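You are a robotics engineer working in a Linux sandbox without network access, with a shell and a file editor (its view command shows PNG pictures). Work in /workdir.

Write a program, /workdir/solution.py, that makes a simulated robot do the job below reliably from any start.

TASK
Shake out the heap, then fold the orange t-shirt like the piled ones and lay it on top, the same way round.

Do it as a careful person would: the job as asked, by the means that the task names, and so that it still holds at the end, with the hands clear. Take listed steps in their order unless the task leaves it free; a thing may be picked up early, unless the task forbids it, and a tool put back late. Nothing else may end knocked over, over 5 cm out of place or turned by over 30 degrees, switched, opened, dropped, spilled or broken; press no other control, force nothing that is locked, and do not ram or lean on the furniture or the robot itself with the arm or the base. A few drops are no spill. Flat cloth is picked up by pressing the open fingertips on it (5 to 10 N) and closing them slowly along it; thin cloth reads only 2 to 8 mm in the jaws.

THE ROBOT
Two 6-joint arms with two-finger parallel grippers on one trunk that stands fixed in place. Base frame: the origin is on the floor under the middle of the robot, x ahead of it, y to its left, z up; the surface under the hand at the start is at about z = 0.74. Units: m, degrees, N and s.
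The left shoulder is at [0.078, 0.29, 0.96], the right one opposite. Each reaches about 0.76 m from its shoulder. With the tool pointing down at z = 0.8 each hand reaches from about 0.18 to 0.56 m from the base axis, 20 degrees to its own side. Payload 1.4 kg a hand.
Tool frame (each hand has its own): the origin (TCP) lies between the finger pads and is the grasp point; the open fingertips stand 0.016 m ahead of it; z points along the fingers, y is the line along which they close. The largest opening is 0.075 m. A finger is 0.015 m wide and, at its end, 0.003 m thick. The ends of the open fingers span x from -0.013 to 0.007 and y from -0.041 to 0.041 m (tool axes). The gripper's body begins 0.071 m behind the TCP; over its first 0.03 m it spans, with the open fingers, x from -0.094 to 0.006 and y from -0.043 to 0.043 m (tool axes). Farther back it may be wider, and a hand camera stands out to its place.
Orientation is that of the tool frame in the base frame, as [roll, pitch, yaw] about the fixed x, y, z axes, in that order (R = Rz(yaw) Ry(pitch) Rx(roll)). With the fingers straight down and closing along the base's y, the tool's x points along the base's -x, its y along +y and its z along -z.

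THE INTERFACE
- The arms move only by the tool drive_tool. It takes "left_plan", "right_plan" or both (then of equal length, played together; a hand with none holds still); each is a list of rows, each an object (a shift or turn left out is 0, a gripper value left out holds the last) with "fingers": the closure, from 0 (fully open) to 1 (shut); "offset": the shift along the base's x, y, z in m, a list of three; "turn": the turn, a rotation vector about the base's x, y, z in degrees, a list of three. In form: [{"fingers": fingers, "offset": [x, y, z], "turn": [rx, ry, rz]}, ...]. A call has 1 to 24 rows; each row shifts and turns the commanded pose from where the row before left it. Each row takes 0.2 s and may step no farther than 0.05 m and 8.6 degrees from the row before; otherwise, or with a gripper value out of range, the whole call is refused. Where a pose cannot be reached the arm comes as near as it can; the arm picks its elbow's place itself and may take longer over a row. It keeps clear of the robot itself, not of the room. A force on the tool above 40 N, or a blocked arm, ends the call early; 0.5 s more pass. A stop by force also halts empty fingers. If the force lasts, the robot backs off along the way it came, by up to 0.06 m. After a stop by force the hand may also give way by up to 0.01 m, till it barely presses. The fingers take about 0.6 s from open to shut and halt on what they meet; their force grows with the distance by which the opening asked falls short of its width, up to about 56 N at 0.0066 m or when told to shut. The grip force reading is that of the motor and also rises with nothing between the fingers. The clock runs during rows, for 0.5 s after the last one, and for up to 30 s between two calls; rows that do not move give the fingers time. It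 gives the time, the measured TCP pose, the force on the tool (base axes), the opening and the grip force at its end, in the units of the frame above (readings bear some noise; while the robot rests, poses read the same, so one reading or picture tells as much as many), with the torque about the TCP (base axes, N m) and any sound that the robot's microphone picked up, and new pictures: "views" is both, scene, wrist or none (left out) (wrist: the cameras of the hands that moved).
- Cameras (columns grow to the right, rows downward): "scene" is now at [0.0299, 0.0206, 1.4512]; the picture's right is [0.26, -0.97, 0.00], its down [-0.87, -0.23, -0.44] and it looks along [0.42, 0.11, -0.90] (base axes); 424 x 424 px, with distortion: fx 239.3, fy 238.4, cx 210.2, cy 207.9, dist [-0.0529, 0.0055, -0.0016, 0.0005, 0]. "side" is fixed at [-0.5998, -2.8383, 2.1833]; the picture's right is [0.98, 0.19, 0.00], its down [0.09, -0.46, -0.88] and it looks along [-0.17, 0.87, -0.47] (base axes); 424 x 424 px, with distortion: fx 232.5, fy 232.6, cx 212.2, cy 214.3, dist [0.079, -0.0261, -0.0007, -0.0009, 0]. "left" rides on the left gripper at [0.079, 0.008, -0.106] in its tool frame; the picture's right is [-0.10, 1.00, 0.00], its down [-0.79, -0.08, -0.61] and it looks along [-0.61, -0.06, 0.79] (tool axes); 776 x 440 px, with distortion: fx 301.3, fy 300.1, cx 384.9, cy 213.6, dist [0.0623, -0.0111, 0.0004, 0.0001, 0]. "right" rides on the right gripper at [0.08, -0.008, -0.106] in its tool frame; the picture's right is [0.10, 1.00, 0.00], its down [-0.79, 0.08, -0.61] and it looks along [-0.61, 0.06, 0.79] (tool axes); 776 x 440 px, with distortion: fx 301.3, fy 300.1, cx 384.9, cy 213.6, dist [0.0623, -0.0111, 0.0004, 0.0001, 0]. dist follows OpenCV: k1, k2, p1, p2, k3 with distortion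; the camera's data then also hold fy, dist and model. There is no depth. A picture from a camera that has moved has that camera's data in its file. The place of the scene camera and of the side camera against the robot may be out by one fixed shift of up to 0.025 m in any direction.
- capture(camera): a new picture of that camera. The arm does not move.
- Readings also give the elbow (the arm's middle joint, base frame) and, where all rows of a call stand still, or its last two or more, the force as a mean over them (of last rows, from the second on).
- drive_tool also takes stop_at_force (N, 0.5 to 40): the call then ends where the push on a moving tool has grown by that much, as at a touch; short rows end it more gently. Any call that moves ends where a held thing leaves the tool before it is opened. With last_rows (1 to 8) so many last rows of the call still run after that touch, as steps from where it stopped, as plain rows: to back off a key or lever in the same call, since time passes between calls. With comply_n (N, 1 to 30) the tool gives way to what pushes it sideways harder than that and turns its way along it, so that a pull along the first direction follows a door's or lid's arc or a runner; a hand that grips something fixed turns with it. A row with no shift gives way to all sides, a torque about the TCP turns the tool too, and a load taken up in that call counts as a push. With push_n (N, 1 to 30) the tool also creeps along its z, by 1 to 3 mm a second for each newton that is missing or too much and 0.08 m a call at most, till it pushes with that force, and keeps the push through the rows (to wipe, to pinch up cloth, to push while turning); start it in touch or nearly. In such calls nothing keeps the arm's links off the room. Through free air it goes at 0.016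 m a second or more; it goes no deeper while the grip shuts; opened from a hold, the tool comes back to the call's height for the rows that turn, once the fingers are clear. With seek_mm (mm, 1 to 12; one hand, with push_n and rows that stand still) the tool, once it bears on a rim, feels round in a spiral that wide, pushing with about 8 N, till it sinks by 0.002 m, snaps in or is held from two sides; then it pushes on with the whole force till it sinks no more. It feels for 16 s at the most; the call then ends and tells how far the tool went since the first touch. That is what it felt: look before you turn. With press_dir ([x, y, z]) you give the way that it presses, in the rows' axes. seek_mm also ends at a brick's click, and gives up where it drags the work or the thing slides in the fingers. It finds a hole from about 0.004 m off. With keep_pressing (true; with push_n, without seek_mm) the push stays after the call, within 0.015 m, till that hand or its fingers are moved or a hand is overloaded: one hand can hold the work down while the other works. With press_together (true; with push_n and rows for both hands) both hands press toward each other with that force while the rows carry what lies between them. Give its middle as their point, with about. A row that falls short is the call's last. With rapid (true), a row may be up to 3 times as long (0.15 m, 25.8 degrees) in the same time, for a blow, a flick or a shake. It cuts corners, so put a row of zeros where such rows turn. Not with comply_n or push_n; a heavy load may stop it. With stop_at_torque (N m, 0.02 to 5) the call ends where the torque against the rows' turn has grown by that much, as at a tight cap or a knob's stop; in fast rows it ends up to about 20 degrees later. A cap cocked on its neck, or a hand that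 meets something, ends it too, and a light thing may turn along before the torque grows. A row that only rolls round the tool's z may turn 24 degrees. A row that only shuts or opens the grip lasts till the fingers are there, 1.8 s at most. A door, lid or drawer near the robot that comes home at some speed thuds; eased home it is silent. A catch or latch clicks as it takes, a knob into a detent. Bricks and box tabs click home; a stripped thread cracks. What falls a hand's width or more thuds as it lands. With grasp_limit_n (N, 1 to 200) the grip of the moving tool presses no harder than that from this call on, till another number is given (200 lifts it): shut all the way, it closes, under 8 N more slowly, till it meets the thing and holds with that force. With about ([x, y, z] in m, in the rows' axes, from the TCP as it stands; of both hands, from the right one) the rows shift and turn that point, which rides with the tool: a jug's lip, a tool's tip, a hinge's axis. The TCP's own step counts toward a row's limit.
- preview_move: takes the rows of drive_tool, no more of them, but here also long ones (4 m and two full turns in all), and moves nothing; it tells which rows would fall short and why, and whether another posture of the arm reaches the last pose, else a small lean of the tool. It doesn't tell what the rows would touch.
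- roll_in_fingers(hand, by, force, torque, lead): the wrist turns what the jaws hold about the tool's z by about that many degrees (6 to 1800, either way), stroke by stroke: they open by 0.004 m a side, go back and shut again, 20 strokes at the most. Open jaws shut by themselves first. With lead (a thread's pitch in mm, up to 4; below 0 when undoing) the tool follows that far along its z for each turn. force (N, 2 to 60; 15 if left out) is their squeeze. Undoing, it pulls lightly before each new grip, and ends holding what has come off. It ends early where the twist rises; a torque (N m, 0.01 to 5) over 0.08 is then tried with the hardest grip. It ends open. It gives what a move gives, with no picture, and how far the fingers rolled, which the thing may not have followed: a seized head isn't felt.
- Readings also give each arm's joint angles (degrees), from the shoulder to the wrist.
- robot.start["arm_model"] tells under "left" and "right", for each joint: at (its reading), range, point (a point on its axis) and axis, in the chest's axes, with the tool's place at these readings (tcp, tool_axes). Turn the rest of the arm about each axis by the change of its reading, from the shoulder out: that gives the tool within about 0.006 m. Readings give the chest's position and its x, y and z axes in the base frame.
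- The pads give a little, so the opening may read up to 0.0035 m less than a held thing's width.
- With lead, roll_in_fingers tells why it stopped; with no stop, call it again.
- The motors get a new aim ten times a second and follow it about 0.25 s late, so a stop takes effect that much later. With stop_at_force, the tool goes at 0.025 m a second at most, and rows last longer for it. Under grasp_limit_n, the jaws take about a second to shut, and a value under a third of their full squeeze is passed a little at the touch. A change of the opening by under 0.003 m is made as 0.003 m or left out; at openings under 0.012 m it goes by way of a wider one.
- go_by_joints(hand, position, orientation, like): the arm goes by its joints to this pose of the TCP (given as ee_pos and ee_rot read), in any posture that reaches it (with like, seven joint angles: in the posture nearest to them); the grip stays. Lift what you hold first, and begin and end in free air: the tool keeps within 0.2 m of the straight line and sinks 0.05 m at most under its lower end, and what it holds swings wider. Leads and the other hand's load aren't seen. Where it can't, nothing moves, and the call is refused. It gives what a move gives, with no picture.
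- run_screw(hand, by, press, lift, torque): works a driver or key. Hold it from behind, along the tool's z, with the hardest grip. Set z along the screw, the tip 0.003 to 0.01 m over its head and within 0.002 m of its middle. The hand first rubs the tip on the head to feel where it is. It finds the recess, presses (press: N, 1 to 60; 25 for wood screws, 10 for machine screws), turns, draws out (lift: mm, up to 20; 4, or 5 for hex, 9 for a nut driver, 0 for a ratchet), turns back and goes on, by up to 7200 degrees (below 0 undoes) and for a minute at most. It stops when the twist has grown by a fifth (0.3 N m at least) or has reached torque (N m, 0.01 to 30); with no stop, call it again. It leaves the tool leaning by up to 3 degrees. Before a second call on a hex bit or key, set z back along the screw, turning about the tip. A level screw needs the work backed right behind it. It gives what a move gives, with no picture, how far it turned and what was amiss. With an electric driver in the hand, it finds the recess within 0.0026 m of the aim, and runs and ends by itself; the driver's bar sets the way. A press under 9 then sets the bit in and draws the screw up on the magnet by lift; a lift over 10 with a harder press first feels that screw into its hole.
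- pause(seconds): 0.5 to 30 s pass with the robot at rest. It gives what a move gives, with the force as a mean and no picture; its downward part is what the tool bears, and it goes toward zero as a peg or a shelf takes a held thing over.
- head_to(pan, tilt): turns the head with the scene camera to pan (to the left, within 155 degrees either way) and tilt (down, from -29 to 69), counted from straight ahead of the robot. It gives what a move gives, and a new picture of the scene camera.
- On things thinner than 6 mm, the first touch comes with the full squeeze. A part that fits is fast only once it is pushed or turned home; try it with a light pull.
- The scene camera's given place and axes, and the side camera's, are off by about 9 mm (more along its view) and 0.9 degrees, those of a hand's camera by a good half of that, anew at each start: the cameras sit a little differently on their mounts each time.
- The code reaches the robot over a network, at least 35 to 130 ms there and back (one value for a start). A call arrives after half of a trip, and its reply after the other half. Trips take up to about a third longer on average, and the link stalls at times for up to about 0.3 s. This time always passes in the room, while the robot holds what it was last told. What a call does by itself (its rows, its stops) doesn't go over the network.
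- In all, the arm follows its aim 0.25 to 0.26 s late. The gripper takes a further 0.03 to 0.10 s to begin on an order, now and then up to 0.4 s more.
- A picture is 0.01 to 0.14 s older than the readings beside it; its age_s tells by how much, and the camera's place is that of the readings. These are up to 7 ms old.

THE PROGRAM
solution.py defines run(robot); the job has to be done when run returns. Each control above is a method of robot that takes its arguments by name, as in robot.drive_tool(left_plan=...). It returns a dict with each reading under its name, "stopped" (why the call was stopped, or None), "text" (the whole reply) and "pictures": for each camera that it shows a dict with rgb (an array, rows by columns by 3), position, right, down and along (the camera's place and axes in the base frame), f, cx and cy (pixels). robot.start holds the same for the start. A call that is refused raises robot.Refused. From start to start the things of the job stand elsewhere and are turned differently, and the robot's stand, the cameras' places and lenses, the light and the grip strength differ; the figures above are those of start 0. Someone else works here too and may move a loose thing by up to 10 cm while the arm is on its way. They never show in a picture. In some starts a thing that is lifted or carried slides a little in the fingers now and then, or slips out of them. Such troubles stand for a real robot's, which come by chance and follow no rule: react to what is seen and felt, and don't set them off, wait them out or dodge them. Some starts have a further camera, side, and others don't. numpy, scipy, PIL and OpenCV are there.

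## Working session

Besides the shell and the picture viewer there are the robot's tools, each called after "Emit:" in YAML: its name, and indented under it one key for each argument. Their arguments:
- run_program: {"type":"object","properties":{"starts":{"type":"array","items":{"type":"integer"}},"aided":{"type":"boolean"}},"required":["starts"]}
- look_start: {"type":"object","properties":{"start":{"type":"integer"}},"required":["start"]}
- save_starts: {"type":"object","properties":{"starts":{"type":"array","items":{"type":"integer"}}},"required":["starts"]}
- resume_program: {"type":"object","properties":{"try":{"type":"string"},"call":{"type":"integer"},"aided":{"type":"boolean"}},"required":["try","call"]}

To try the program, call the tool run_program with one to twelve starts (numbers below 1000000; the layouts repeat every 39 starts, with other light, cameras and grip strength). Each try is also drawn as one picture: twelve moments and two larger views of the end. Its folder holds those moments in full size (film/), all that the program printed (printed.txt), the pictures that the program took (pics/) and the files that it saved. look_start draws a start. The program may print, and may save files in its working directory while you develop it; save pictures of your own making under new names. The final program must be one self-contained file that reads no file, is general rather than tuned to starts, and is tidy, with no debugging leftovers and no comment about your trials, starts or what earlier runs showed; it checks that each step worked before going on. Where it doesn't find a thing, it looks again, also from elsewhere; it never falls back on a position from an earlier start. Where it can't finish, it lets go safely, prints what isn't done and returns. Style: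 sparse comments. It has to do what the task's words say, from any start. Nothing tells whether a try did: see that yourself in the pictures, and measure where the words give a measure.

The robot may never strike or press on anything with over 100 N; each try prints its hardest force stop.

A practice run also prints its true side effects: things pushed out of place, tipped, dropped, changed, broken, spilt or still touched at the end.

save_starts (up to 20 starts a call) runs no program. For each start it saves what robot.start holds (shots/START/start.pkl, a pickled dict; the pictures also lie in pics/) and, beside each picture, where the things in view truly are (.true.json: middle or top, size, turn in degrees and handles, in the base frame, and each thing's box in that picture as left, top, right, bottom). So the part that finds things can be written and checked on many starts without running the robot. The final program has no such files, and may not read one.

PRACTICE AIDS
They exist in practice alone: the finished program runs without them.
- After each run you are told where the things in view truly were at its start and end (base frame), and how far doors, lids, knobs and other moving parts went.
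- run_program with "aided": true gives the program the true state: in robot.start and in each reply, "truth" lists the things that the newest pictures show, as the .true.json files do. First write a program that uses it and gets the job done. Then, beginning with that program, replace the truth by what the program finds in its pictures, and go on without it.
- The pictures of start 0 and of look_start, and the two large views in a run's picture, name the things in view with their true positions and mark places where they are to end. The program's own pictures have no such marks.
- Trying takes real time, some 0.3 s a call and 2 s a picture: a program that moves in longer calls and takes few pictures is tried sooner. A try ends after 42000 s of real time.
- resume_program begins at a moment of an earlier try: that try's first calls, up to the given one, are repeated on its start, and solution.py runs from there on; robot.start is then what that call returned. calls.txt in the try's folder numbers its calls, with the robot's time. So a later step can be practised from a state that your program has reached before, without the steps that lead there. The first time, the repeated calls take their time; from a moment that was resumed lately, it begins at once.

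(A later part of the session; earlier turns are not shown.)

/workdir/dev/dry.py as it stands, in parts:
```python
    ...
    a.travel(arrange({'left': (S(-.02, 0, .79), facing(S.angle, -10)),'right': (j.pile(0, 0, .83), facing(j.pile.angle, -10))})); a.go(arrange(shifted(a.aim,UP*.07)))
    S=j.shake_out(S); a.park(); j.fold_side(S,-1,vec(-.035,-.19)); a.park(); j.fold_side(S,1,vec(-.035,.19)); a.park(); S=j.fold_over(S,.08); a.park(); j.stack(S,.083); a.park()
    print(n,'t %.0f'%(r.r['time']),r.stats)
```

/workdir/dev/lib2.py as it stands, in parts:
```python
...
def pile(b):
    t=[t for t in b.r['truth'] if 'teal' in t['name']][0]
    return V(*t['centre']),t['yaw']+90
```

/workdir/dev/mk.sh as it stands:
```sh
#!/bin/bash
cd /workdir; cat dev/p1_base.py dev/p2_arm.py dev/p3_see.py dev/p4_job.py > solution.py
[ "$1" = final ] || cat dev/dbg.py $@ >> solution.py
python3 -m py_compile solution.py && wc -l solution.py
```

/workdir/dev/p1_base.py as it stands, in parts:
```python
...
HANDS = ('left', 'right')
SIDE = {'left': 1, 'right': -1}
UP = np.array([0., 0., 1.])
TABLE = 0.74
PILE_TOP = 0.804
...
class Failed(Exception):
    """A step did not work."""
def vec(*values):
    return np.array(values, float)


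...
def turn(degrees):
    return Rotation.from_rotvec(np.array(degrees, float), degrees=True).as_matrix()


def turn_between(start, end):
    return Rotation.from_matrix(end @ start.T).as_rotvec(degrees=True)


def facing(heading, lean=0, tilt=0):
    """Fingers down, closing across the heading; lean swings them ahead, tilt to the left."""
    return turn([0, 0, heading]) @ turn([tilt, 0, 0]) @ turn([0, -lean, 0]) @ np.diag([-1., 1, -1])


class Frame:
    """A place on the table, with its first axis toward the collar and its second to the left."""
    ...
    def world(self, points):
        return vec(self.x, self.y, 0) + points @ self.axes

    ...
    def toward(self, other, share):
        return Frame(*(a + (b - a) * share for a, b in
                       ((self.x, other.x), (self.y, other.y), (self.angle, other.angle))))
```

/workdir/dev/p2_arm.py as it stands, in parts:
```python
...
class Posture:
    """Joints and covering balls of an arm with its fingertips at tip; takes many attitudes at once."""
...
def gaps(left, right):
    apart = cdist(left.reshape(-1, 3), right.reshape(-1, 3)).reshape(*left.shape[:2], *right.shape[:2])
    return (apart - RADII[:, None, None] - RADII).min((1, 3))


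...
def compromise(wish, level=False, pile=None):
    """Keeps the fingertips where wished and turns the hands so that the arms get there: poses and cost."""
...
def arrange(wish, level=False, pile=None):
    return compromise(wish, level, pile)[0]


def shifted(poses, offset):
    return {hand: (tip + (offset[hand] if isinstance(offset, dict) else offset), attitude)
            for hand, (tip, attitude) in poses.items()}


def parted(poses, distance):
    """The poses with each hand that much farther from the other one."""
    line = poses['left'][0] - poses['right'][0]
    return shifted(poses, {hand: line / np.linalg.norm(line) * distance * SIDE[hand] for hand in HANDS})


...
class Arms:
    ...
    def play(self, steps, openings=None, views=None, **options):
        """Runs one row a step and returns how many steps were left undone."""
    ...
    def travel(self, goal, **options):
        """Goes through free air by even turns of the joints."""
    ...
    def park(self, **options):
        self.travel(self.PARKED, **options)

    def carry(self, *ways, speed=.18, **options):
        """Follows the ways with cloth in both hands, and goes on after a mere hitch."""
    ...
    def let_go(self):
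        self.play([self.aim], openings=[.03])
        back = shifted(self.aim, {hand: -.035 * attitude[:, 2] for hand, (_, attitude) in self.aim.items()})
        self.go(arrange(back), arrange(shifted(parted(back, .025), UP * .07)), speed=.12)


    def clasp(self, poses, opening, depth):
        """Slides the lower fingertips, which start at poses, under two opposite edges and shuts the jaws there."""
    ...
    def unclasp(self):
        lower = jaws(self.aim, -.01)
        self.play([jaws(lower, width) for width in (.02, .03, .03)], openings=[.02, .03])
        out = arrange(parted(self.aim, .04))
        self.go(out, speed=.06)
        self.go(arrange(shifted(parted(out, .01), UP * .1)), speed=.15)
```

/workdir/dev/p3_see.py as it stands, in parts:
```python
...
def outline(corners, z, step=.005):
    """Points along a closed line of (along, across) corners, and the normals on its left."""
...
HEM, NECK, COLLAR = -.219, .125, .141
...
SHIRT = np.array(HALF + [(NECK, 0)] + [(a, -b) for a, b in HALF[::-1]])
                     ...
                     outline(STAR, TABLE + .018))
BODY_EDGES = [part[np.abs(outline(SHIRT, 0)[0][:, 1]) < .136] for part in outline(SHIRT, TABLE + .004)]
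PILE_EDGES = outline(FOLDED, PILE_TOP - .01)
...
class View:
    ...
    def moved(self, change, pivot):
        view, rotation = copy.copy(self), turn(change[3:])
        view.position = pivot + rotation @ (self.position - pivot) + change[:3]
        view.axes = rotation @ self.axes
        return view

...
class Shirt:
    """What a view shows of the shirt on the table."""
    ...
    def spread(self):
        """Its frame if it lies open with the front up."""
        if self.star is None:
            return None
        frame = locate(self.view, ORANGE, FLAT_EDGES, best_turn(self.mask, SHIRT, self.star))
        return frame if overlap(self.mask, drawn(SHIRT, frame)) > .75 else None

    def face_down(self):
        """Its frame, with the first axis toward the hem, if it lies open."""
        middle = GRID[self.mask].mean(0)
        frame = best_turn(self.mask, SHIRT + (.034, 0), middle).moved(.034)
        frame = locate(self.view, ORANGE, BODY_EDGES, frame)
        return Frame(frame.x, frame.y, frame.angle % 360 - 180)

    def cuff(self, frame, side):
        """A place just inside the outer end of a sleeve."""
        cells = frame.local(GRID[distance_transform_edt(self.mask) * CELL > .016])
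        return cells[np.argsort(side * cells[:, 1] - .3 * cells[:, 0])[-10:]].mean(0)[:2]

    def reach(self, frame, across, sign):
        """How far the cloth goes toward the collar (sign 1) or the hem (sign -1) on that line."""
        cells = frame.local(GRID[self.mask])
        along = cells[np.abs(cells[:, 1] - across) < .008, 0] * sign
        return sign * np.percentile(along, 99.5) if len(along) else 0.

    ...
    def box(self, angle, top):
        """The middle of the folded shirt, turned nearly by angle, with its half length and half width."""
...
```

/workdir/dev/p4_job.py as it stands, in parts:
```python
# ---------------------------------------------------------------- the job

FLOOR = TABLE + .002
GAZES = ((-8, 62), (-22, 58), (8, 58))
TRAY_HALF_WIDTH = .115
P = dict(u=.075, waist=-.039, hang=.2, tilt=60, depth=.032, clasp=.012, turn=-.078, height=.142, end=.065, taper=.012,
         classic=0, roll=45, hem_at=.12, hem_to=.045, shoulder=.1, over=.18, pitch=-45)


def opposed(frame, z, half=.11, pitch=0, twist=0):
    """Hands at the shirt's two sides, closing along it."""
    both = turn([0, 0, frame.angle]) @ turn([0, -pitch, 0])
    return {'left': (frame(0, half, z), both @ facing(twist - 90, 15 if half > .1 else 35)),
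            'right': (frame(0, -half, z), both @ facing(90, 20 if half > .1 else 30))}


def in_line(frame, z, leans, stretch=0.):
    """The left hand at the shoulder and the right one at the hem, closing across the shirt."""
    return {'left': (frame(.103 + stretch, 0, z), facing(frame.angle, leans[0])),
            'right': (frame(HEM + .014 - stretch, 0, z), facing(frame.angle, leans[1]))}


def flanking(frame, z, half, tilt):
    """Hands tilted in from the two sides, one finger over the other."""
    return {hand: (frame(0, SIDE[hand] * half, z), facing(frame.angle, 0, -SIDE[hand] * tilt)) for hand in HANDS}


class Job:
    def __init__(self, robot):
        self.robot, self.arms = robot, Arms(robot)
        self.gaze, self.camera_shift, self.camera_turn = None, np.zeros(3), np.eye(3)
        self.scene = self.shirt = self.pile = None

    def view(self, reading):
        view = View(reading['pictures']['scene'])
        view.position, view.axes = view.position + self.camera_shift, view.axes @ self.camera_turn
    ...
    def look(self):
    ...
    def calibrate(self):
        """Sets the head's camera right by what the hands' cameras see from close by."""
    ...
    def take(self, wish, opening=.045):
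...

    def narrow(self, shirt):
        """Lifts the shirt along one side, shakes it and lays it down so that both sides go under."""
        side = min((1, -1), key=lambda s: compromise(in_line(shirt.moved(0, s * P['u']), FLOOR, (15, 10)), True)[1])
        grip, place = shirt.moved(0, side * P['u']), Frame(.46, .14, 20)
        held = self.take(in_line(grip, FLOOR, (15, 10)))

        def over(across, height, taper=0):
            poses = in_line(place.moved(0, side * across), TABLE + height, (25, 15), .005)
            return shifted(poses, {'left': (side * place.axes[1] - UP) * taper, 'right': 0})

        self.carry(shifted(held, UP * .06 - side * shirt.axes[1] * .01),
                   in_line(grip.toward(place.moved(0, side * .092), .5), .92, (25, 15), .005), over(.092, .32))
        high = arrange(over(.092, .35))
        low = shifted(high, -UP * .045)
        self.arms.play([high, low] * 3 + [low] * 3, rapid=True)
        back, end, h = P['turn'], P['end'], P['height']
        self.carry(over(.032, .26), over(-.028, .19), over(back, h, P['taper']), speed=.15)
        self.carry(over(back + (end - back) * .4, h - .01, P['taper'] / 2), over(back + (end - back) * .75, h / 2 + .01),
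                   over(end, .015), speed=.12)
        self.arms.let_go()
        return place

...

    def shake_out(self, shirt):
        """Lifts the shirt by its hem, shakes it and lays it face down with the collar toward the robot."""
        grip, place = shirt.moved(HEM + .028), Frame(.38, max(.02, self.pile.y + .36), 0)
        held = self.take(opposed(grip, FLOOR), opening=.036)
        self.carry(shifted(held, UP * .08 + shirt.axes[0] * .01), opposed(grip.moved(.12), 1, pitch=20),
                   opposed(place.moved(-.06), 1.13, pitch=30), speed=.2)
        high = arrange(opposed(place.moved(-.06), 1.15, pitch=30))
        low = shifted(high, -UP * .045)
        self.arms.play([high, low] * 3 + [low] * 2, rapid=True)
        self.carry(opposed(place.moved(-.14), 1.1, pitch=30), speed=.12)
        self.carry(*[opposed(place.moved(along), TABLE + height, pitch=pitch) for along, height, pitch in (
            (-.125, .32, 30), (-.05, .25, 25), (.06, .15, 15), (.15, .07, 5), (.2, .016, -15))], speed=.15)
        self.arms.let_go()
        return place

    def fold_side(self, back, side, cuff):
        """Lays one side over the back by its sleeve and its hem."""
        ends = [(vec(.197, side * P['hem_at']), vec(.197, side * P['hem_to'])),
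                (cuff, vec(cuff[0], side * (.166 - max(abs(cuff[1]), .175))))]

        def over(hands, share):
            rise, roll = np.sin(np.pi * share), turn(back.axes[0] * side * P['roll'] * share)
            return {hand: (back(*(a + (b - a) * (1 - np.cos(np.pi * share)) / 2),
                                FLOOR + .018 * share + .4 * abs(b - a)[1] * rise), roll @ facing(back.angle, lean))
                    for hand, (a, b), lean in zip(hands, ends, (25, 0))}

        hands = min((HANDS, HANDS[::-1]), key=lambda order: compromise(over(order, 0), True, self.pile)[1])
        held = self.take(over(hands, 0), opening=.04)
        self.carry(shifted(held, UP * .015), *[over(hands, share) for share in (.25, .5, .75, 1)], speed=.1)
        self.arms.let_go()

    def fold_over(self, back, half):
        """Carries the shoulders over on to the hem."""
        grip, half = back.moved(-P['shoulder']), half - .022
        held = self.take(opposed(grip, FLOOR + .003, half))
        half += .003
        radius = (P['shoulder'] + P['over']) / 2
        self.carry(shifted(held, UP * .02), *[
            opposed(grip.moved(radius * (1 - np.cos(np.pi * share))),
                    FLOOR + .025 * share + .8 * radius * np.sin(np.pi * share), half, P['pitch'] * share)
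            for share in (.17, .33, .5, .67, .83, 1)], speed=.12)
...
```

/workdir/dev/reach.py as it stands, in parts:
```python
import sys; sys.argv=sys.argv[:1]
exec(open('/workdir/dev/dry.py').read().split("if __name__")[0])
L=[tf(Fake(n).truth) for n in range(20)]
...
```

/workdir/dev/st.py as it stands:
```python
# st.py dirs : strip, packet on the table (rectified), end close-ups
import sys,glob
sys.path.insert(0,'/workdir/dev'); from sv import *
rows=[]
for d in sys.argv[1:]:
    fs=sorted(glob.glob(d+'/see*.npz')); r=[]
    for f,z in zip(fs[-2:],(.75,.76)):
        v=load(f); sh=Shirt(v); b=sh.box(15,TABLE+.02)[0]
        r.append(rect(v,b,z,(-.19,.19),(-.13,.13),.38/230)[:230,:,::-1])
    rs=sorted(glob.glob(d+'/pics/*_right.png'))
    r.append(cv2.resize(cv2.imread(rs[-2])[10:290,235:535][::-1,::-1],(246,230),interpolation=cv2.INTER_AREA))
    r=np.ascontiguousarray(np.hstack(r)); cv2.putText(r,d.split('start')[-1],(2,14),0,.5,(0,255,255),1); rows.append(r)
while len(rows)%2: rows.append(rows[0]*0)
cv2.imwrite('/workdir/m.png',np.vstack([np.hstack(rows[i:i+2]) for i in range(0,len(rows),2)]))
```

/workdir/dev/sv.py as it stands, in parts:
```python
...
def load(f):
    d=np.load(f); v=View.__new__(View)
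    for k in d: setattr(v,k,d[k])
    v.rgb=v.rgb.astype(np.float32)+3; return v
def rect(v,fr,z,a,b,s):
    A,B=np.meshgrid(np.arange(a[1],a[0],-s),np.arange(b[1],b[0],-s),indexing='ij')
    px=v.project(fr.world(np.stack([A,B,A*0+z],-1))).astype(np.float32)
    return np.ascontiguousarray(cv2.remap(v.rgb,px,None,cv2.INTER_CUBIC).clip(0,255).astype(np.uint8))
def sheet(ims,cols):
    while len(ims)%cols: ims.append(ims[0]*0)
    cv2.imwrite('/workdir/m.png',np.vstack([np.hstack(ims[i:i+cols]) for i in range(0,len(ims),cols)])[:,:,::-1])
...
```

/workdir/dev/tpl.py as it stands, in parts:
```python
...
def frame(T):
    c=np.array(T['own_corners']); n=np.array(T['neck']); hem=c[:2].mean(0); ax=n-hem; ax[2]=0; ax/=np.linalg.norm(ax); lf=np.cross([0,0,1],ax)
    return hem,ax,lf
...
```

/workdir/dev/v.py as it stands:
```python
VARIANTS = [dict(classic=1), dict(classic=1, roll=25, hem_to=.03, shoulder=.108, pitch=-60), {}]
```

```bash
cd /workdir; python3 dev/st.py runs/022_start{5,82,86,97,85}; cp m.png m1.png; python3 - <<'E'
import sys,glob
sys.path.insert(0,'/workdir/dev'); from sv import *
ims=[]
for d,idx in (('0',[2]),('53',[2]),('58',[2]),('5',[2,3,4,5])):
    fs=sorted(glob.glob(f'runs/022_start{d}/see*.npz'))
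    for i in idx:
        v=load(fs[i]); im=rect(v,Frame(0,0,0),.746,(.2,.72),(-.24,.28),.0016)
        if i==2:
            sh=Shirt(v); b=sh.face_down()
            pts=[b(*sh.cuff(b,s)) for s in(1,-1)]+[b(.197,s*.12) for s in(1,-1)]
            for p in pts: cv2.circle(im,(int((.28-p[1])/.0016),int((.72-p[0])/.0016)),3,(0,0,255),-1)
            o=b.world(np.c_[-SHIRT[:,0],SHIRT[:,1],SHIRT[:,0]*0]); cv2.polylines(im,[np.c_[(.28-o[:,1])/.0016,(.72-o[:,0])/.0016].astype(np.int32)],True,(255,255,0),1)
        cv2.putText(im,d,(2,12),0,.45,(255,255,0),1); ims.append(im)
sheet(ims,4)
E
grep "fold_side" runs/022_start0/log.txt | cut -c1-190 | head -7
```

```text
017 fold_side>take>travel        t=44/181 | l [ 0.377 -0.153  0.837] e[-2  2 -5] F[-1  4  1] g0.0296 | r [ 0.657 -0.095  0.843] e[-3 -2  1] F[-7 -3  1] g0.0296
018 fold_side>take>pinch         t=45/182 | l [ 0.402 -0.151  0.781] e[-1 -2  4] F[-6  9  0] g0.0398 | r [ 0.637 -0.1    0.781] e[1 0 4] F[-10  -4   1] g0.0394
019 fold_side>take>pinch>press   t=47/194 | l [ 0.398 -0.151  0.751] e[ 12 -18  42] F[-4  7 10] g0.0398 | r [ 0.624 -0.103  0.741] e[17  6 42] F[-7 -3 11] g0.0394
020 fold_side>take>pinch         t=50/212 | l [ 0.402 -0.157  0.75 ] e[ 16 -24  42] F[ 0 -2  8] g0.0020 | r [ 0.624 -0.092  0.741] e[17 17 42] F[-8 -1  9] g0.0000
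021 fold_side>take>let_go        t=50/218 | l [ 0.404 -0.155  0.75 ] e[ 17 -22  42] F[-1 -1  8] g0.0296 | r [ 0.626 -0.102  0.741] e[19  6 42] F[-7 -3 10] g0.0300
022 fold_side>take>let_go        t=52/230 | l [ 0.341 -0.134  0.799] e[-1  4 -9] F[ 1  1 -2] g0.0296 | r [ 0.61  -0.108  0.793] e[-3  2 -5] F[ 2  2 -1] g0.0300
023 fold_side>take>pinch         t=53/231 | l [ 0.402 -0.147  0.778] e[-1  2  1] F[-3  5  1] g0.0398 | r [ 0.634 -0.1    0.782] e[-2 -1  5] F[-9 -4  0] g0.0402
```

View /workdir/m.png

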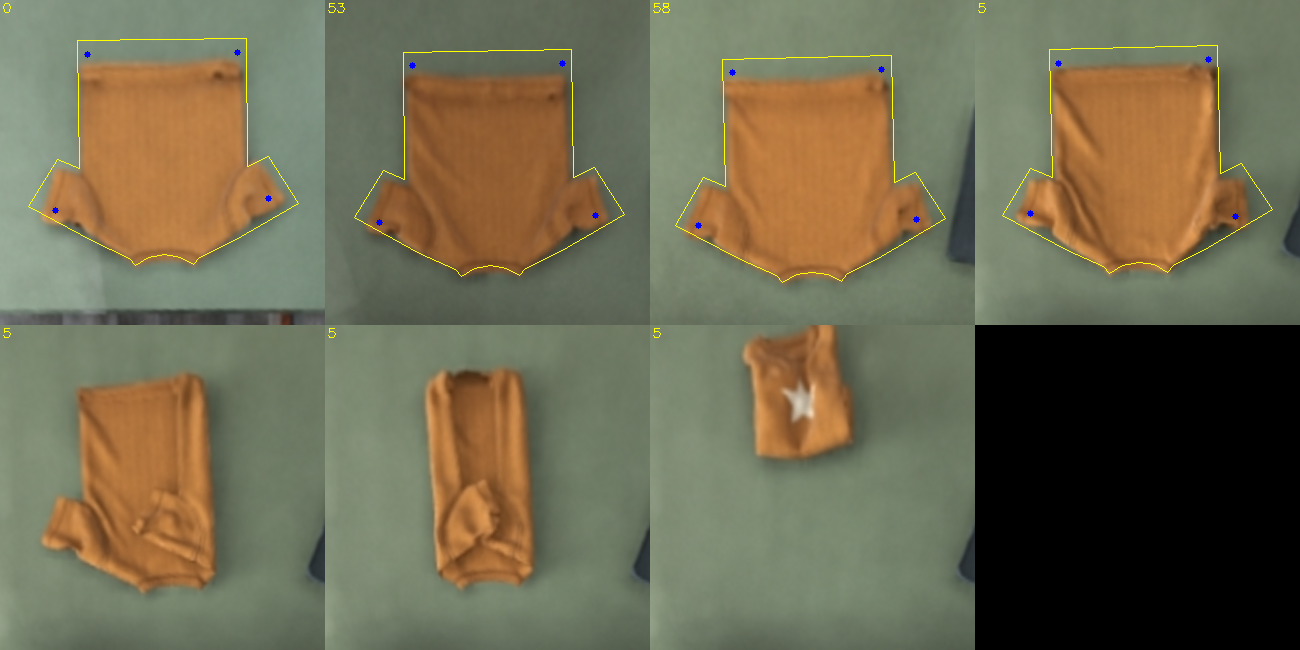

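View /workdir/m1.png

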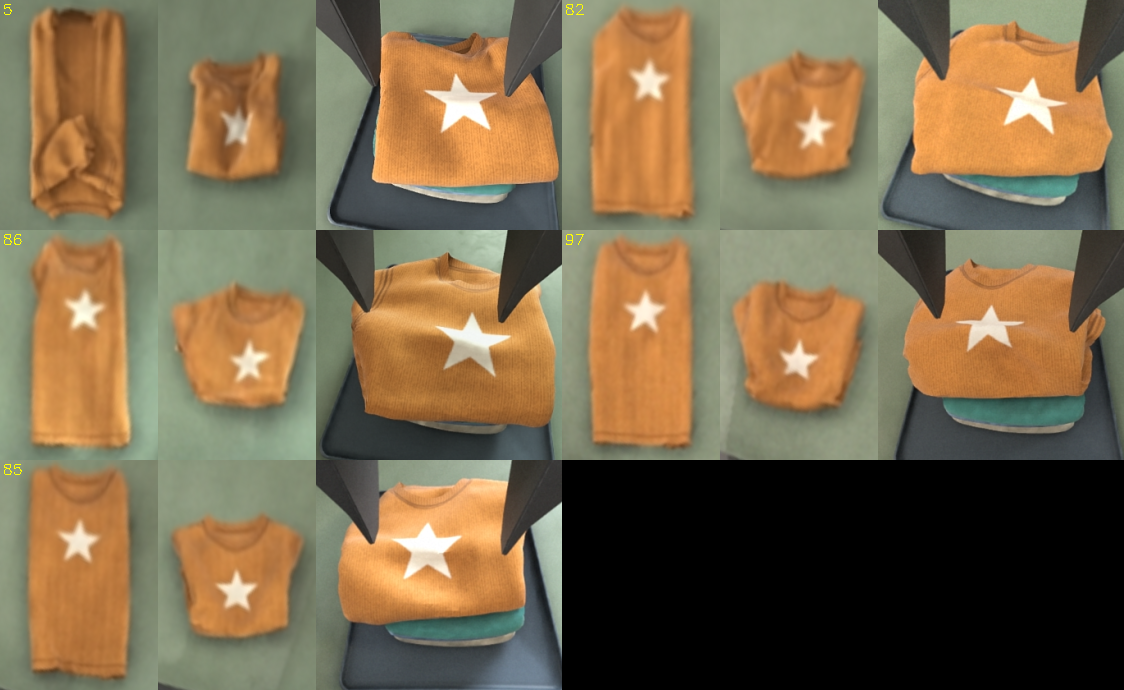

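```bash
cd /workdir; grep "fold_over\|stack" runs/022_start5/log.txt | cut -c1-170; python3 - <<'E'
import glob,cv2,numpy as np
d='runs/022_start5'
print([f[-13:-4] for f in sorted(glob.glob(d+'/pics/*_right.png'))][-12:])
rs=sorted(glob.glob(d+'/pics/*_right.png')); ls=sorted(glob.glob(d+'/pics/*_left.png'))
a=[cv2.resize(cv2.imread(f)[0:360,130:650],(347,240),interpolation=cv2.INTER_AREA) for f in [rs[-10],ls[-8]]+rs[-8:-2]+rs[-2:]+[ls[-2],ls[-1]]]
cv2.imwrite('m.png',np.vstack([np.hstack(a[i:i+4]) for i in (0,4,8)]))
E
```

```text
035 fold_over>take>travel        t=90/359 | l [0.347 0.104 0.849] e[4 2 4] F[0 0 2] g0.0300 | r [ 0.357 -0.058  0.849] e[ 3 -1  4] F[3 2 1] g0.0295
036 fold_over>take>pinch         t=91/360 | l [0.348 0.078 0.785] e[3 1 5] F[-1  1  2] g0.0449 | r [ 0.356 -0.03   0.786] e[4 1 6] F[ 1 -1  3] g0.0447
037 fold_over>take>pinch>press   t=92/370 | l [0.341 0.084 0.742] e[10 -6 12] F[-1  1  6] g0.0449 | r [ 0.347 -0.039  0.743] e[ 7  7 14] F[-1 -2  8] g0.0447
038 fold_over>take>pinch         t=95/393 | l [0.347 0.082 0.742] e[15 -8 12] F[-1  1  4] g0.0041 | r [ 0.354 -0.034  0.743] e[14 11 15] F[1 0 5] g0.0041
039 fold_over>carry>carry        t=100/458 | l [0.625 0.094 0.776] e[ 0 -3  9] F[-12   1   1] g0.0039 | r [ 0.63  -0.013  0.776] e[-1  4  9] F[-12  -3   3] g0.0038
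040 fold_over>let_go             t=101/469 | l [0.625 0.094 0.776] e[ 0 -3  9] F[-8  0  2] g0.0298 | r [ 0.632 -0.013  0.775] e[0 4 8] F[-4 -1  1] g0.0298
041 fold_over>let_go             t=103/484 | l [0.616 0.152 0.849] e[ 0  2 -8] F[-5 -1 -2] g0.0300 | r [ 0.62  -0.069  0.842] e[ -3  -1 -16] F[-1 -1 -1] g0.0298
044 stack>travel                 t=112/493 | l [0.598 0.149 0.864] e[0 3 2] F[-10  -1   1] g0.0300 | r [ 0.633 -0.061  0.865] e[ 0 -1  3] F[3 0 0] g0.0298
045 stack>clasp                  t=113/494 | l [0.605 0.116 0.799] e[2 2 5] F[-2  1  1] g0.0498 | r [ 0.63  -0.028  0.802] e[ 1 -1  8] F[-2 -1  2] g0.0498
046 stack>clasp>press            t=114/502 | l [0.602 0.118 0.76 ] e[ 4  1 16] F[-5  1  4] g0.0497 | r [ 0.626 -0.029  0.763] e[ 3  3 23] F[-8 -2  6] g0.0497
047 stack>clasp                  t=116/514 | l [0.608 0.085 0.763] e[-1  3  5] F[-6  2  2] g0.0498 | r [0.625 0.002 0.767] e[ 0 -2  6] F[-6 -2  3] g0.0498
048 stack>clasp                  t=118/530 | l [0.61  0.09  0.753] e[ 3 -2 10] F[-3  0  3] g0.0062 | r [ 0.627 -0.004  0.754] e[3 2 9] F[-5 -2  3] g0.0048
049 stack>carry>carry            t=121/554 | l [0.604 0.098 0.89 ] e[ -2   0 -10] F[-2  0 -3] g0.0062 | r [ 0.623 -0.01   0.891] e[-2  2 -9] F[10  2 -1] g0.0048
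050 stack>carry>carry            t=125/594 | l [ 0.42  -0.311  0.897] e[-3  2 -3] F[-4  4  1] g0.0049 | r [ 0.387 -0.416  0.898] e[ 4  2 -2] F[ 3 -3 -1] g0.0046
051 stack>carry>carry            t=128/623 | l [ 0.421 -0.314  0.825] e[-2 -1 13] F[-1  1  2] g0.0049 | r [ 0.388 -0.417  0.821] e[5 1 9] F[0 1 3] g0.0046
052 stack>unclasp                t=129/634 | l [ 0.422 -0.317  0.826] e[0 1 5] F[-3  5  2] g0.0298 | r [ 0.386 -0.411  0.822] e[0 1 2] F[ 2 -3  0] g0.0300
053 stack>unclasp                t=131/649 | l [ 0.434 -0.278  0.809] e[ -2   3 -12] F[-2  2  0] g0.0298 | r [ 0.373 -0.447  0.823] e[2 3 3] F[-1  4  1] g0.0300
054 stack>unclasp                t=133/658 | l [ 0.438 -0.27   0.905] e[ -2   1 -16] F[-2  2 -2] g0.0298 | r [ 0.367 -0.457  0.913] e[ 0  1 -7] F[ 2 -3 -1] g0.0300
['057_right', '059_right', '060_right', '061_right', '062_right', '063_right', '064_right', '065_right', '066_right', '067_right', '070_right', '071_right']
```

View /workdir/m.png

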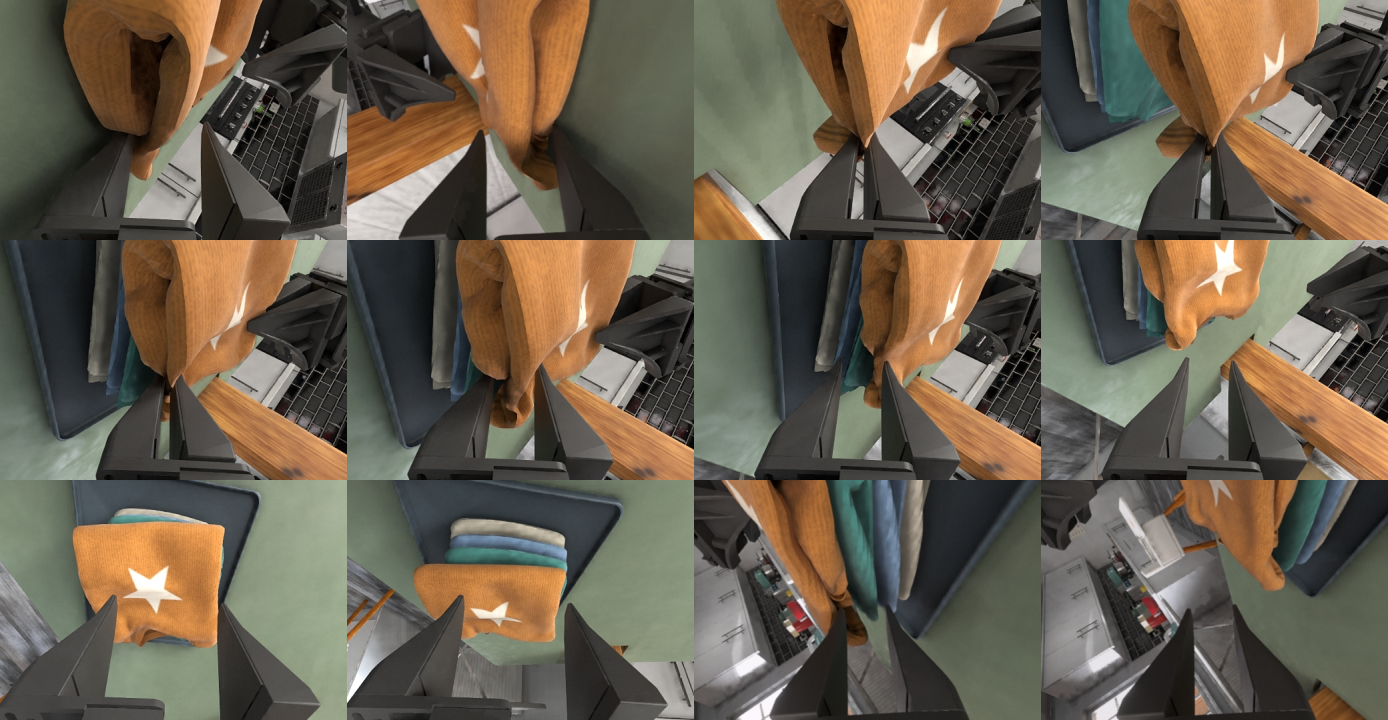

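```bash
cd /workdir; python3 - <<'E'
import re
s=open('dev/p4_job.py').read()
a=s.index('class Job:'); b=s.index('    def narrow')
mid=s[a:b]
head='''# ---------------------------------------------------------------- the job

FLOOR = TABLE + .002
GAZES = ((-8, 62), (-22, 58), (8, 58))
TRAY = np.array([(a * .13, b * .115, 0) for a in (1, -1) for b in (1, -1)])
P = dict(hem_in=.016, hem_open=.042, hem_end=-15, tilt=60, depth=.032, clasp=.028, nose=18, roll=35, hem_to=.05, sleeve=.174,
         shoulder=.1, over=.16, pitch=-45)


def opposed(frame, z, half, lean, pitch=0):
    """Hands leaning in from the two sides, closing along the shirt; pitch swings the fingers ahead."""
    both = turn([0, 0, frame.angle]) @ turn([0, -pitch, 0])
    return {hand: (frame(0, SIDE[hand] * half, z), both @ facing(-90 * SIDE[hand], lean)) for hand in HANDS}


def flanking(frame, z, half, tilt, pitch=0):
    """Hands tilted in from the two sides, one finger over the other."""
    both = turn([0, 0, frame.angle]) @ turn([0, -pitch, 0])
    return {hand: (frame(0, SIDE[hand] * half, z), both @ facing(0, 0, -SIDE[hand] * tilt)) for hand in HANDS}


def reaching(hand, tip):
    """The attitude in which that hand most easily gets to a place on the table."""
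    way = tip[:2] - vec(.06, .3 * SIDE[hand])
    heading = np.degrees(np.arctan2(way[1], way[0]))
    return facing(heading * np.interp(np.linalg.norm(way), (.5, .65), (.3, 1)),
                  np.interp(np.linalg.norm(way), (.3, .5, .7), (0, 15, 48)))


'''
tail='''    def shake_out(self, shirt):
        """Lifts the shirt by its hem, shakes it and lays it face down with the collar toward the robot."""
        grip = shirt.moved(HEM + P['hem_in'])
        place = Frame(.38, np.clip(self.pile.world(TRAY)[:, 1].max() + .21, .02, .15), 0)

        def holding(frame, height, pitch):
            return opposed(frame, FLOOR + height, .11, 18, pitch)

        held = self.take(holding(grip, 0, 0), opening=P['hem_open'])
        self.carry(shifted(held, UP * .08 + shirt.axes[0] * .01), holding(grip.moved(.12), .26, 20),
                   holding(place.moved(-.06), .4, 30), speed=.2)
        high = arrange(holding(place.moved(-.06), .42, 30))
        low = shifted(high, -UP * .045)
        self.arms.play([high, low] * 3 + [low] * 2, rapid=True)
        self.carry(holding(place.moved(-.14), .37, 30), speed=.12)
        self.carry(*[holding(place.moved(along), height, pitch) for along, height, pitch in (
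            (-.13, .33, 30), (-.055, .26, 25), (.06, .155, 15), (.15, .07, 5), (.2, .014, P['hem_end']))], speed=.15)
        self.arms.let_go()
        return place

    def fold_side(self, back, side, cuff, hem):
        """Lays one side over the back by its hem and its sleeve."""
        ends = [(back(hem - .02, side * .118, FLOOR), back(hem - .02, side * P['hem_to'], FLOOR + .018)),
                (back(*cuff, FLOOR), back(cuff[0], side * (P['sleeve'] - max(abs(cuff[1]), .178)), FLOOR + .018))]

        def over(hands, share):
            roll = turn(back.axes[0] * side * P['roll'] * share)
            return {hand: (a + (b - a) * (1 - np.cos(np.pi * share)) / 2
                           + UP * .4 * np.linalg.norm(b - a) * np.sin(np.pi * share), roll @ reaching(hand, a))
                    for hand, (a, b) in zip(hands, ends)}

        hands = min((HANDS, HANDS[::-1]), key=lambda order: compromise(over(order, 0), True, self.pile)[1]
                    + compromise(over(order, 1))[1])
        held = self.take(over(hands, 0), opening=.04)
        self.carry(shifted(held, UP * .015), *[over(hands, share) for share in (.25, .5, .75, 1)], speed=.1)
        self.arms.let_go()

    def fold_over(self, back, half):
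        """Carries the shoulders over on to the hem."""
        grip, half = back.moved(-P['shoulder']), half - .022
        held = self.take(opposed(grip, FLOOR + .003, half, 32), opening=.042)
        half += .003
        radius = (P['shoulder'] + P['over']) / 2
        self.carry(shifted(held, UP * .02), *[
            opposed(grip.moved(radius * (1 - np.cos(np.pi * share))),
                    FLOOR + .022 * share + .8 * radius * np.sin(np.pi * share), half, 32 + 15 * share, P['pitch'] * share)
            for share in (.17, .33, .5, .67, .83, 1)], speed=.12)
        self.arms.let_go()
        return back.moved(.13)

    def stack(self, packet, half):
        """Takes the folded shirt by its two side edges and sets it on the pile."""
        arms, along, nose = self.arms, P['clasp'], P['nose']
        grip, place = packet.moved(along), self.pile.moved(along)
        poses = arrange(flanking(grip, FLOOR, half + .012, P['tilt']), pile=self.pile)
        arms.travel(arrange(shifted(parted(poses, .02), UP * .12), pile=self.pile))
        if not arms.clasp(poses, .05, P['depth']):
            raise Failed('the fingers got no hold of the folded shirt')
        half += .016 - P['depth']
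        self.carry(flanking(grip, .8, half, P['tilt'], nose), flanking(grip, .92, half, 50, nose), speed=.1)
        self.carry(*[flanking(grip.toward(place, share), .92, half, 50, nose) for share in (.25, .5, .75, 1)], speed=.15)
        self.carry(flanking(place.moved(.012), .85, half, 50, nose), flanking(place.moved(.008), .825, half, 50, nose * .7),
                   flanking(place, PILE_TOP + .008, half, 50), speed=.05)
        arms.unclasp()

    def do(self):
        self.look()
        self.calibrate()
        self.shake_out(self.shirt.spread())
        self.look()
        back = self.shirt.face_down()
        for side in (-1, 1):
            self.fold_side(back, side, self.shirt.cuff(back, side), self.shirt.reach(back, side * .11, 1))
            self.look()
        strip, length, half = self.shirt.box(back.angle, TABLE + .015)
        place = self.fold_over(strip.moved(COLLAR - length), min(half, .085))
        self.look()
        packet, length, half = self.shirt.box(place.angle, TABLE + .025)
        self.stack(packet, half)
        self.arms.park()


def run(robot):
    Job(robot).do()
'''
open('dev/p4_hang.py','w').write(s)
open('dev/p4_job.py','w').write(head+mid+tail)
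s=open('dev/p3_see.py').read()
s=s.replace("BODY_EDGES = [part[np.abs(outline(SHIRT, 0)[0][:, 1]) < .136] for part in outline(SHIRT, TABLE + .004)]",
"BODY_EDGES = [part[[along > -.17 and abs(across) < .136 for along, across, _ in outline(SHIRT, 0)[0]]]\n              for part in outline(SHIRT, TABLE + .004)]")
open('dev/p3_see.py','w').write(s)
s=open('dev/p2_arm.py').read()
s=s.replace("out = arrange(parted(self.aim, .04))","out = arrange(shifted(parted(self.aim, .04), UP * .012))")
open('dev/p2_arm.py','w').write(s)
s=open('dev/dry.py').read()
s=s.replace("vec(-.035,-.19))","vec(-.025,-.17),.215)").replace("vec(-.035,.19))","vec(-.025,.17),.215)").replace("S=j.shake_out(S)","S=j.shake_out(S).moved(.015)")
open('dev/dry.py','w').write(s)
E
(python3 dev/dry.py 0 1 2 3 4 5 6 7 8 9 > /tmp/a & python3 dev/dry.py 10 11 12 13 14 15 16 17 18 19 > /tmp/b; wait; cat /tmp/a /tmp/b)
```

```text
0 t 114 {'fold_side:692>take': {'gap': 20}}
1 t 113 {'fold_side:692>take': {'gap': 20}, 'stack:722>unclasp': {'slackl': -2}}
2 t 117 {'fold_side:693>carry': {'gap': -6}, 'fold_side:692>take': {'gap': 23}}
3 t 113 {'fold_side:692>take': {'gap': 23}}
4 t 116 {'park:261>travel': {'slackl': -2}, 'fold_side:693>carry': {'gap': -3}, 'fold_side:692>take': {'gap': 19}}
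5 t 114 {'fold_side:692>take': {'gap': 20}}
6 t 114 {'fold_side:692>take': {'gap': 25}}
7 t 113 {'fold_side:692>take': {'gap': 20}}
8 t 118 {'fold_side:693>carry': {'gap': -11}, 'fold_side:692>take': {'gap': 20, 'slackr': -4}}
9 t 115 {'fold_side:692>take': {'gap': 25}}
10 t 115 {'fold_side:693>carry': {'gap': -12}, 'fold_side:692>take': {'gap': 19}}
11 t 113 {'fold_side:692>take': {'gap': 20}}
12 t 119 {'fold_side:693>carry': {'gap': 7}}
13 t 116 {'shake_out:667>take': {'trunkr': -13}, 'fold_side:692>take': {'gap': 24}, 'fold_side:693>carry': {'gap': 22}}
14 t 114 {'fold_side:692>take': {'gap': 20}}
15 t 117 {'fold_side:693>carry': {'gap': -9}, 'fold_side:692>take': {'gap': 17}}
16 t 119 {'fold_side:693>carry': {'gap': 0}, 'fold_side:692>take': {'gap': 21, 'slackr': -9}}
17 t 113 {'fold_side:692>take': {'gap': 20}}
18 t 114 {'fold_side:692>take': {'gap': 24}}
19 t 113 {'fold_side:692>take': {'gap': 20}}
```

```bash
cd /workdir; cat > dev/t1.py <<'E'
__name__='x'
import sys; sys.argv=sys.argv[:1]
exec(open('/workdir/dev/dry.py').read().split("if __name__")[0])
for A in (0,12):
 for y in (.02,.08,.14):
  back=Frame(.395,y,A)
  for side in(-1,1):
    cuff=vec(-.025,side*.17); hem=.215
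    ends = [(back(hem - .02, side * .118, FLOOR), back(hem - .02, side * P['hem_to'], FLOOR + .018)),
            (back(*cuff, FLOOR), back(cuff[0], side * (P['sleeve'] - max(abs(cuff[1]), .178)), FLOOR + .018))]
    def over(hands, share):
        roll = turn(back.axes[0] * side * P['roll'] * share)
        return {hand: (a + (b - a) * (1 - np.cos(np.pi * share)) / 2 + UP * .4 * np.linalg.norm(b - a) * np.sin(np.pi * share), roll @ reaching(hand, a)) for hand, (a, b) in zip(hands, ends)}
    out=[]
    for hands in (HANDS,HANDS[::-1]):
        r=[]
        for sh in(0,.25,.5,.75,1):
            po,c=compromise(over(hands,sh),sh==0); g=gaps(*[Posture(h,*po[h]).balls[None] for h in HANDS])[0,0]
            r.append('%d/%d'%(c**.5,g*1e3))
        out.append(hands[0][0]+':'+' '.join(r))
    print(A,y,side,*out,sep='   ')
E
python3 dev/t1.py
```

```text
0   0.02   -1   l:15/41 12/45 20/37 37/38 40/47   r:20/36 23/46 14/36 13/50 17/67
0   0.02   1   l:15/37 18/36 10/37 10/43 15/46   r:135/46 11/37 20/39 36/40 42/38
0   0.08   -1   l:20/50 16/43 24/36 40/36 39/45   r:42/34 25/37 19/43 18/43 21/56
0   0.08   1   l:20/36 13/37 5/36 5/67 20/41   r:221/39 98/43 16/35 35/41 56/31
0   0.14   -1   l:18/35 18/35 31/36 40/37 38/42   r:42/35 24/36 19/45 20/36 28/49
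0   0.14   1   l:118/37 10/45 0/38 0/77 31/55   r:317/50 246/40 138/45 63/26 133/3
12   0.02   -1   l:0/43 7/40 12/38 27/36 31/44   r:69/23 28/41 16/38 13/40 14/48
12   0.02   1   l:0/40 14/36 11/45 13/73 20/61   r:142/45 16/36 27/37 49/37 84/11
12   0.08   -1   l:5/37 10/39 16/36 31/39 26/39   r:81/14 31/36 20/44 18/42 20/42
12   0.08   1   l:0/44 11/43 5/36 10/77 18/65   r:231/36 127/50 26/40 51/36 105/-6
12   0.14   -1   l:10/44 11/36 22/39 30/41 30/50   r:94/6 28/36 22/46 21/40 24/46
12   0.14   1   l:0/50 5/40 0/50 5/88 24/56   r:331/49 266/43 182/38 150/26 192/-13
```

```bash
cd /workdir; python3 - <<'E'
s=open('dev/p4_job.py').read()
a=s.index('    def fold_side'); b=s.index('    def fold_over')
s=s[:a]+'''    def fold_side(self, back, side, cuff, hem):
        """Lays one side over the back, the left hand at its hem and the right one at its sleeve."""
        starts = back(hem - .02, side * .118, FLOOR), back(*cuff, FLOOR)
        ends = (back(hem - .02, side * P['hem_to'], FLOOR + .018),
                back(cuff[0], side * (P['sleeve'] - max(abs(cuff[1]), .178)), FLOOR + .018))
        held = self.take({hand: (tip, reaching(hand, tip)) for hand, tip in zip(HANDS, starts)}, opening=.04)
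        roll = turn(back.axes[0] * side * P['roll'])
        laid = arrange({hand: (tip, roll @ held[hand][1]) for hand, tip in zip(HANDS, ends)})
        self.carry(shifted(held, UP * .015), *arch(held, laid), speed=.1)
        self.arms.let_go()

'''+s[b:]
a=s.index('        half += .003\n        radius'); b=s.index('        self.arms.let_go()\n        return back.moved(.13)')
s=s[:a]+'''        laid = arrange(opposed(back.moved(P['over']), FLOOR + .022, half + .003, 47, P['pitch']))
        self.carry(shifted(held, UP * .02), *arch(held, laid), speed=.12)
'''+s[b:]
s=s.replace('''def reaching''','''def arch(start, end):
    """Poses on a flat arch from one to the other."""
    return [{hand: (tip + (end[hand][0] - tip) * (1 - np.cos(np.pi * share)) / 2
                    + UP * .4 * np.linalg.norm(end[hand][0] - tip) * np.sin(np.pi * share),
                    turn(turn_between(attitude, end[hand][1]) * share) @ attitude)
             for hand, (tip, attitude) in start.items()} for share in np.linspace(0, 1, 7)[1:]]


def reaching''').replace(".02, .15), 0)",".02, .15), 12)")
open('dev/p4_job.py','w').write(s)
E
(python3 dev/dry.py 0 2 4 8 13 > /tmp/a & python3 dev/dry.py 10 12 15 16 17 > /tmp/b; wait; cat /tmp/a /tmp/b)
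```

```text
0 t 116 {'fold_side:695>carry': {'gap': 22}, 'fold_side:692>take': {'gap': 22}}
2 t 116 {'park:261>travel': {'gap': 23}, 'stack:713>clasp': {'slackr': -4}}
4 t 116 {'park:261>travel': {'slackl': -2, 'gap': 24}}
8 t 119 {'fold_side:695>carry': {'gap': 25}, 'stack:713>clasp': {'slackr': -4}}
13 t 115 {'shake_out:675>take': {'trunkr': -13}, 'fold_side:695>carry': {'gap': 25}}
10 t 115 {'fold_side:695>carry': {'gap': 25}}
12 t 119 {'stack:713>clasp': {'slackr': -19}, 'stack:716>carry': {'slackr': -2}}
15 t 116 {'fold_side:695>carry': {'gap': 25}}
16 t 119 {'stack:713>clasp': {'slackr': -10}}
17 t 115 {'fold_side:695>carry': {'gap': 22}, 'fold_side:692>take': {'gap': 22}}
```

```bash
cd /workdir; python3 - <<'E'
s=open('dev/p4_job.py').read()
s=s.replace("TRAY = np.array([(a * .13, b * .115, 0) for a in (1, -1) for b in (1, -1)])\n","TRAY_HALF_WIDTH = .115\n")
s=s.replace("""        place = Frame(.38, np.clip(self.pile.world(TRAY)[:, 1].max() + .21, .02, .15), 12)
""","""        rim = self.pile(.41 - self.pile.x, TRAY_HALF_WIDTH)[1]
        place = Frame(.38, np.clip(rim + .21, .02, .15), 10)
""")
s=s.replace("""        poses = arrange(flanking(grip, FLOOR, half + .012, P['tilt']), pile=self.pile)
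""","""        inner = arrange(flanking(grip, FLOOR + .015, half - .035, P['tilt']), pile=self.pile)
        poses = shifted(parted(inner, .047), -UP * .015)
""")
open('dev/p4_job.py','w').write(s)
E
(python3 dev/dry.py 2 8 1 > /tmp/a & python3 dev/dry.py 12 16 11 > /tmp/b; wait; cat /tmp/a /tmp/b)
echo "VARIANTS = [{}, dict(hem_in=.01, shoulder=.114, over=.17, pitch=-55)]" > dev/v.py; sed -i "s/SPY_VIEWS = .*/SPY_VIEWS = {('fold_over', 'let_go'): 'wrist', ('stack', 'carry'): 'both', ('stack', 'clasp'): 'wrist'}/" dev/dbg.py; dev/mk.sh dev/v.py
```

```text
2 t 115 {'fold_side:696>carry': {'gap': 23}, 'fold_side:693>take': {'gap': 22}}
8 t 118 {}
1 t 115 {'fold_side:696>carry': {'gap': 24}, 'fold_side:693>take': {'gap': 18}, 'stack:722>unclasp': {'slackl': -2}}
12 t 118 {}
16 t 117 {}
11 t 115 {'fold_side:696>carry': {'gap': 24}, 'fold_side:693>take': {'gap': 18}}
813 solution.py
```

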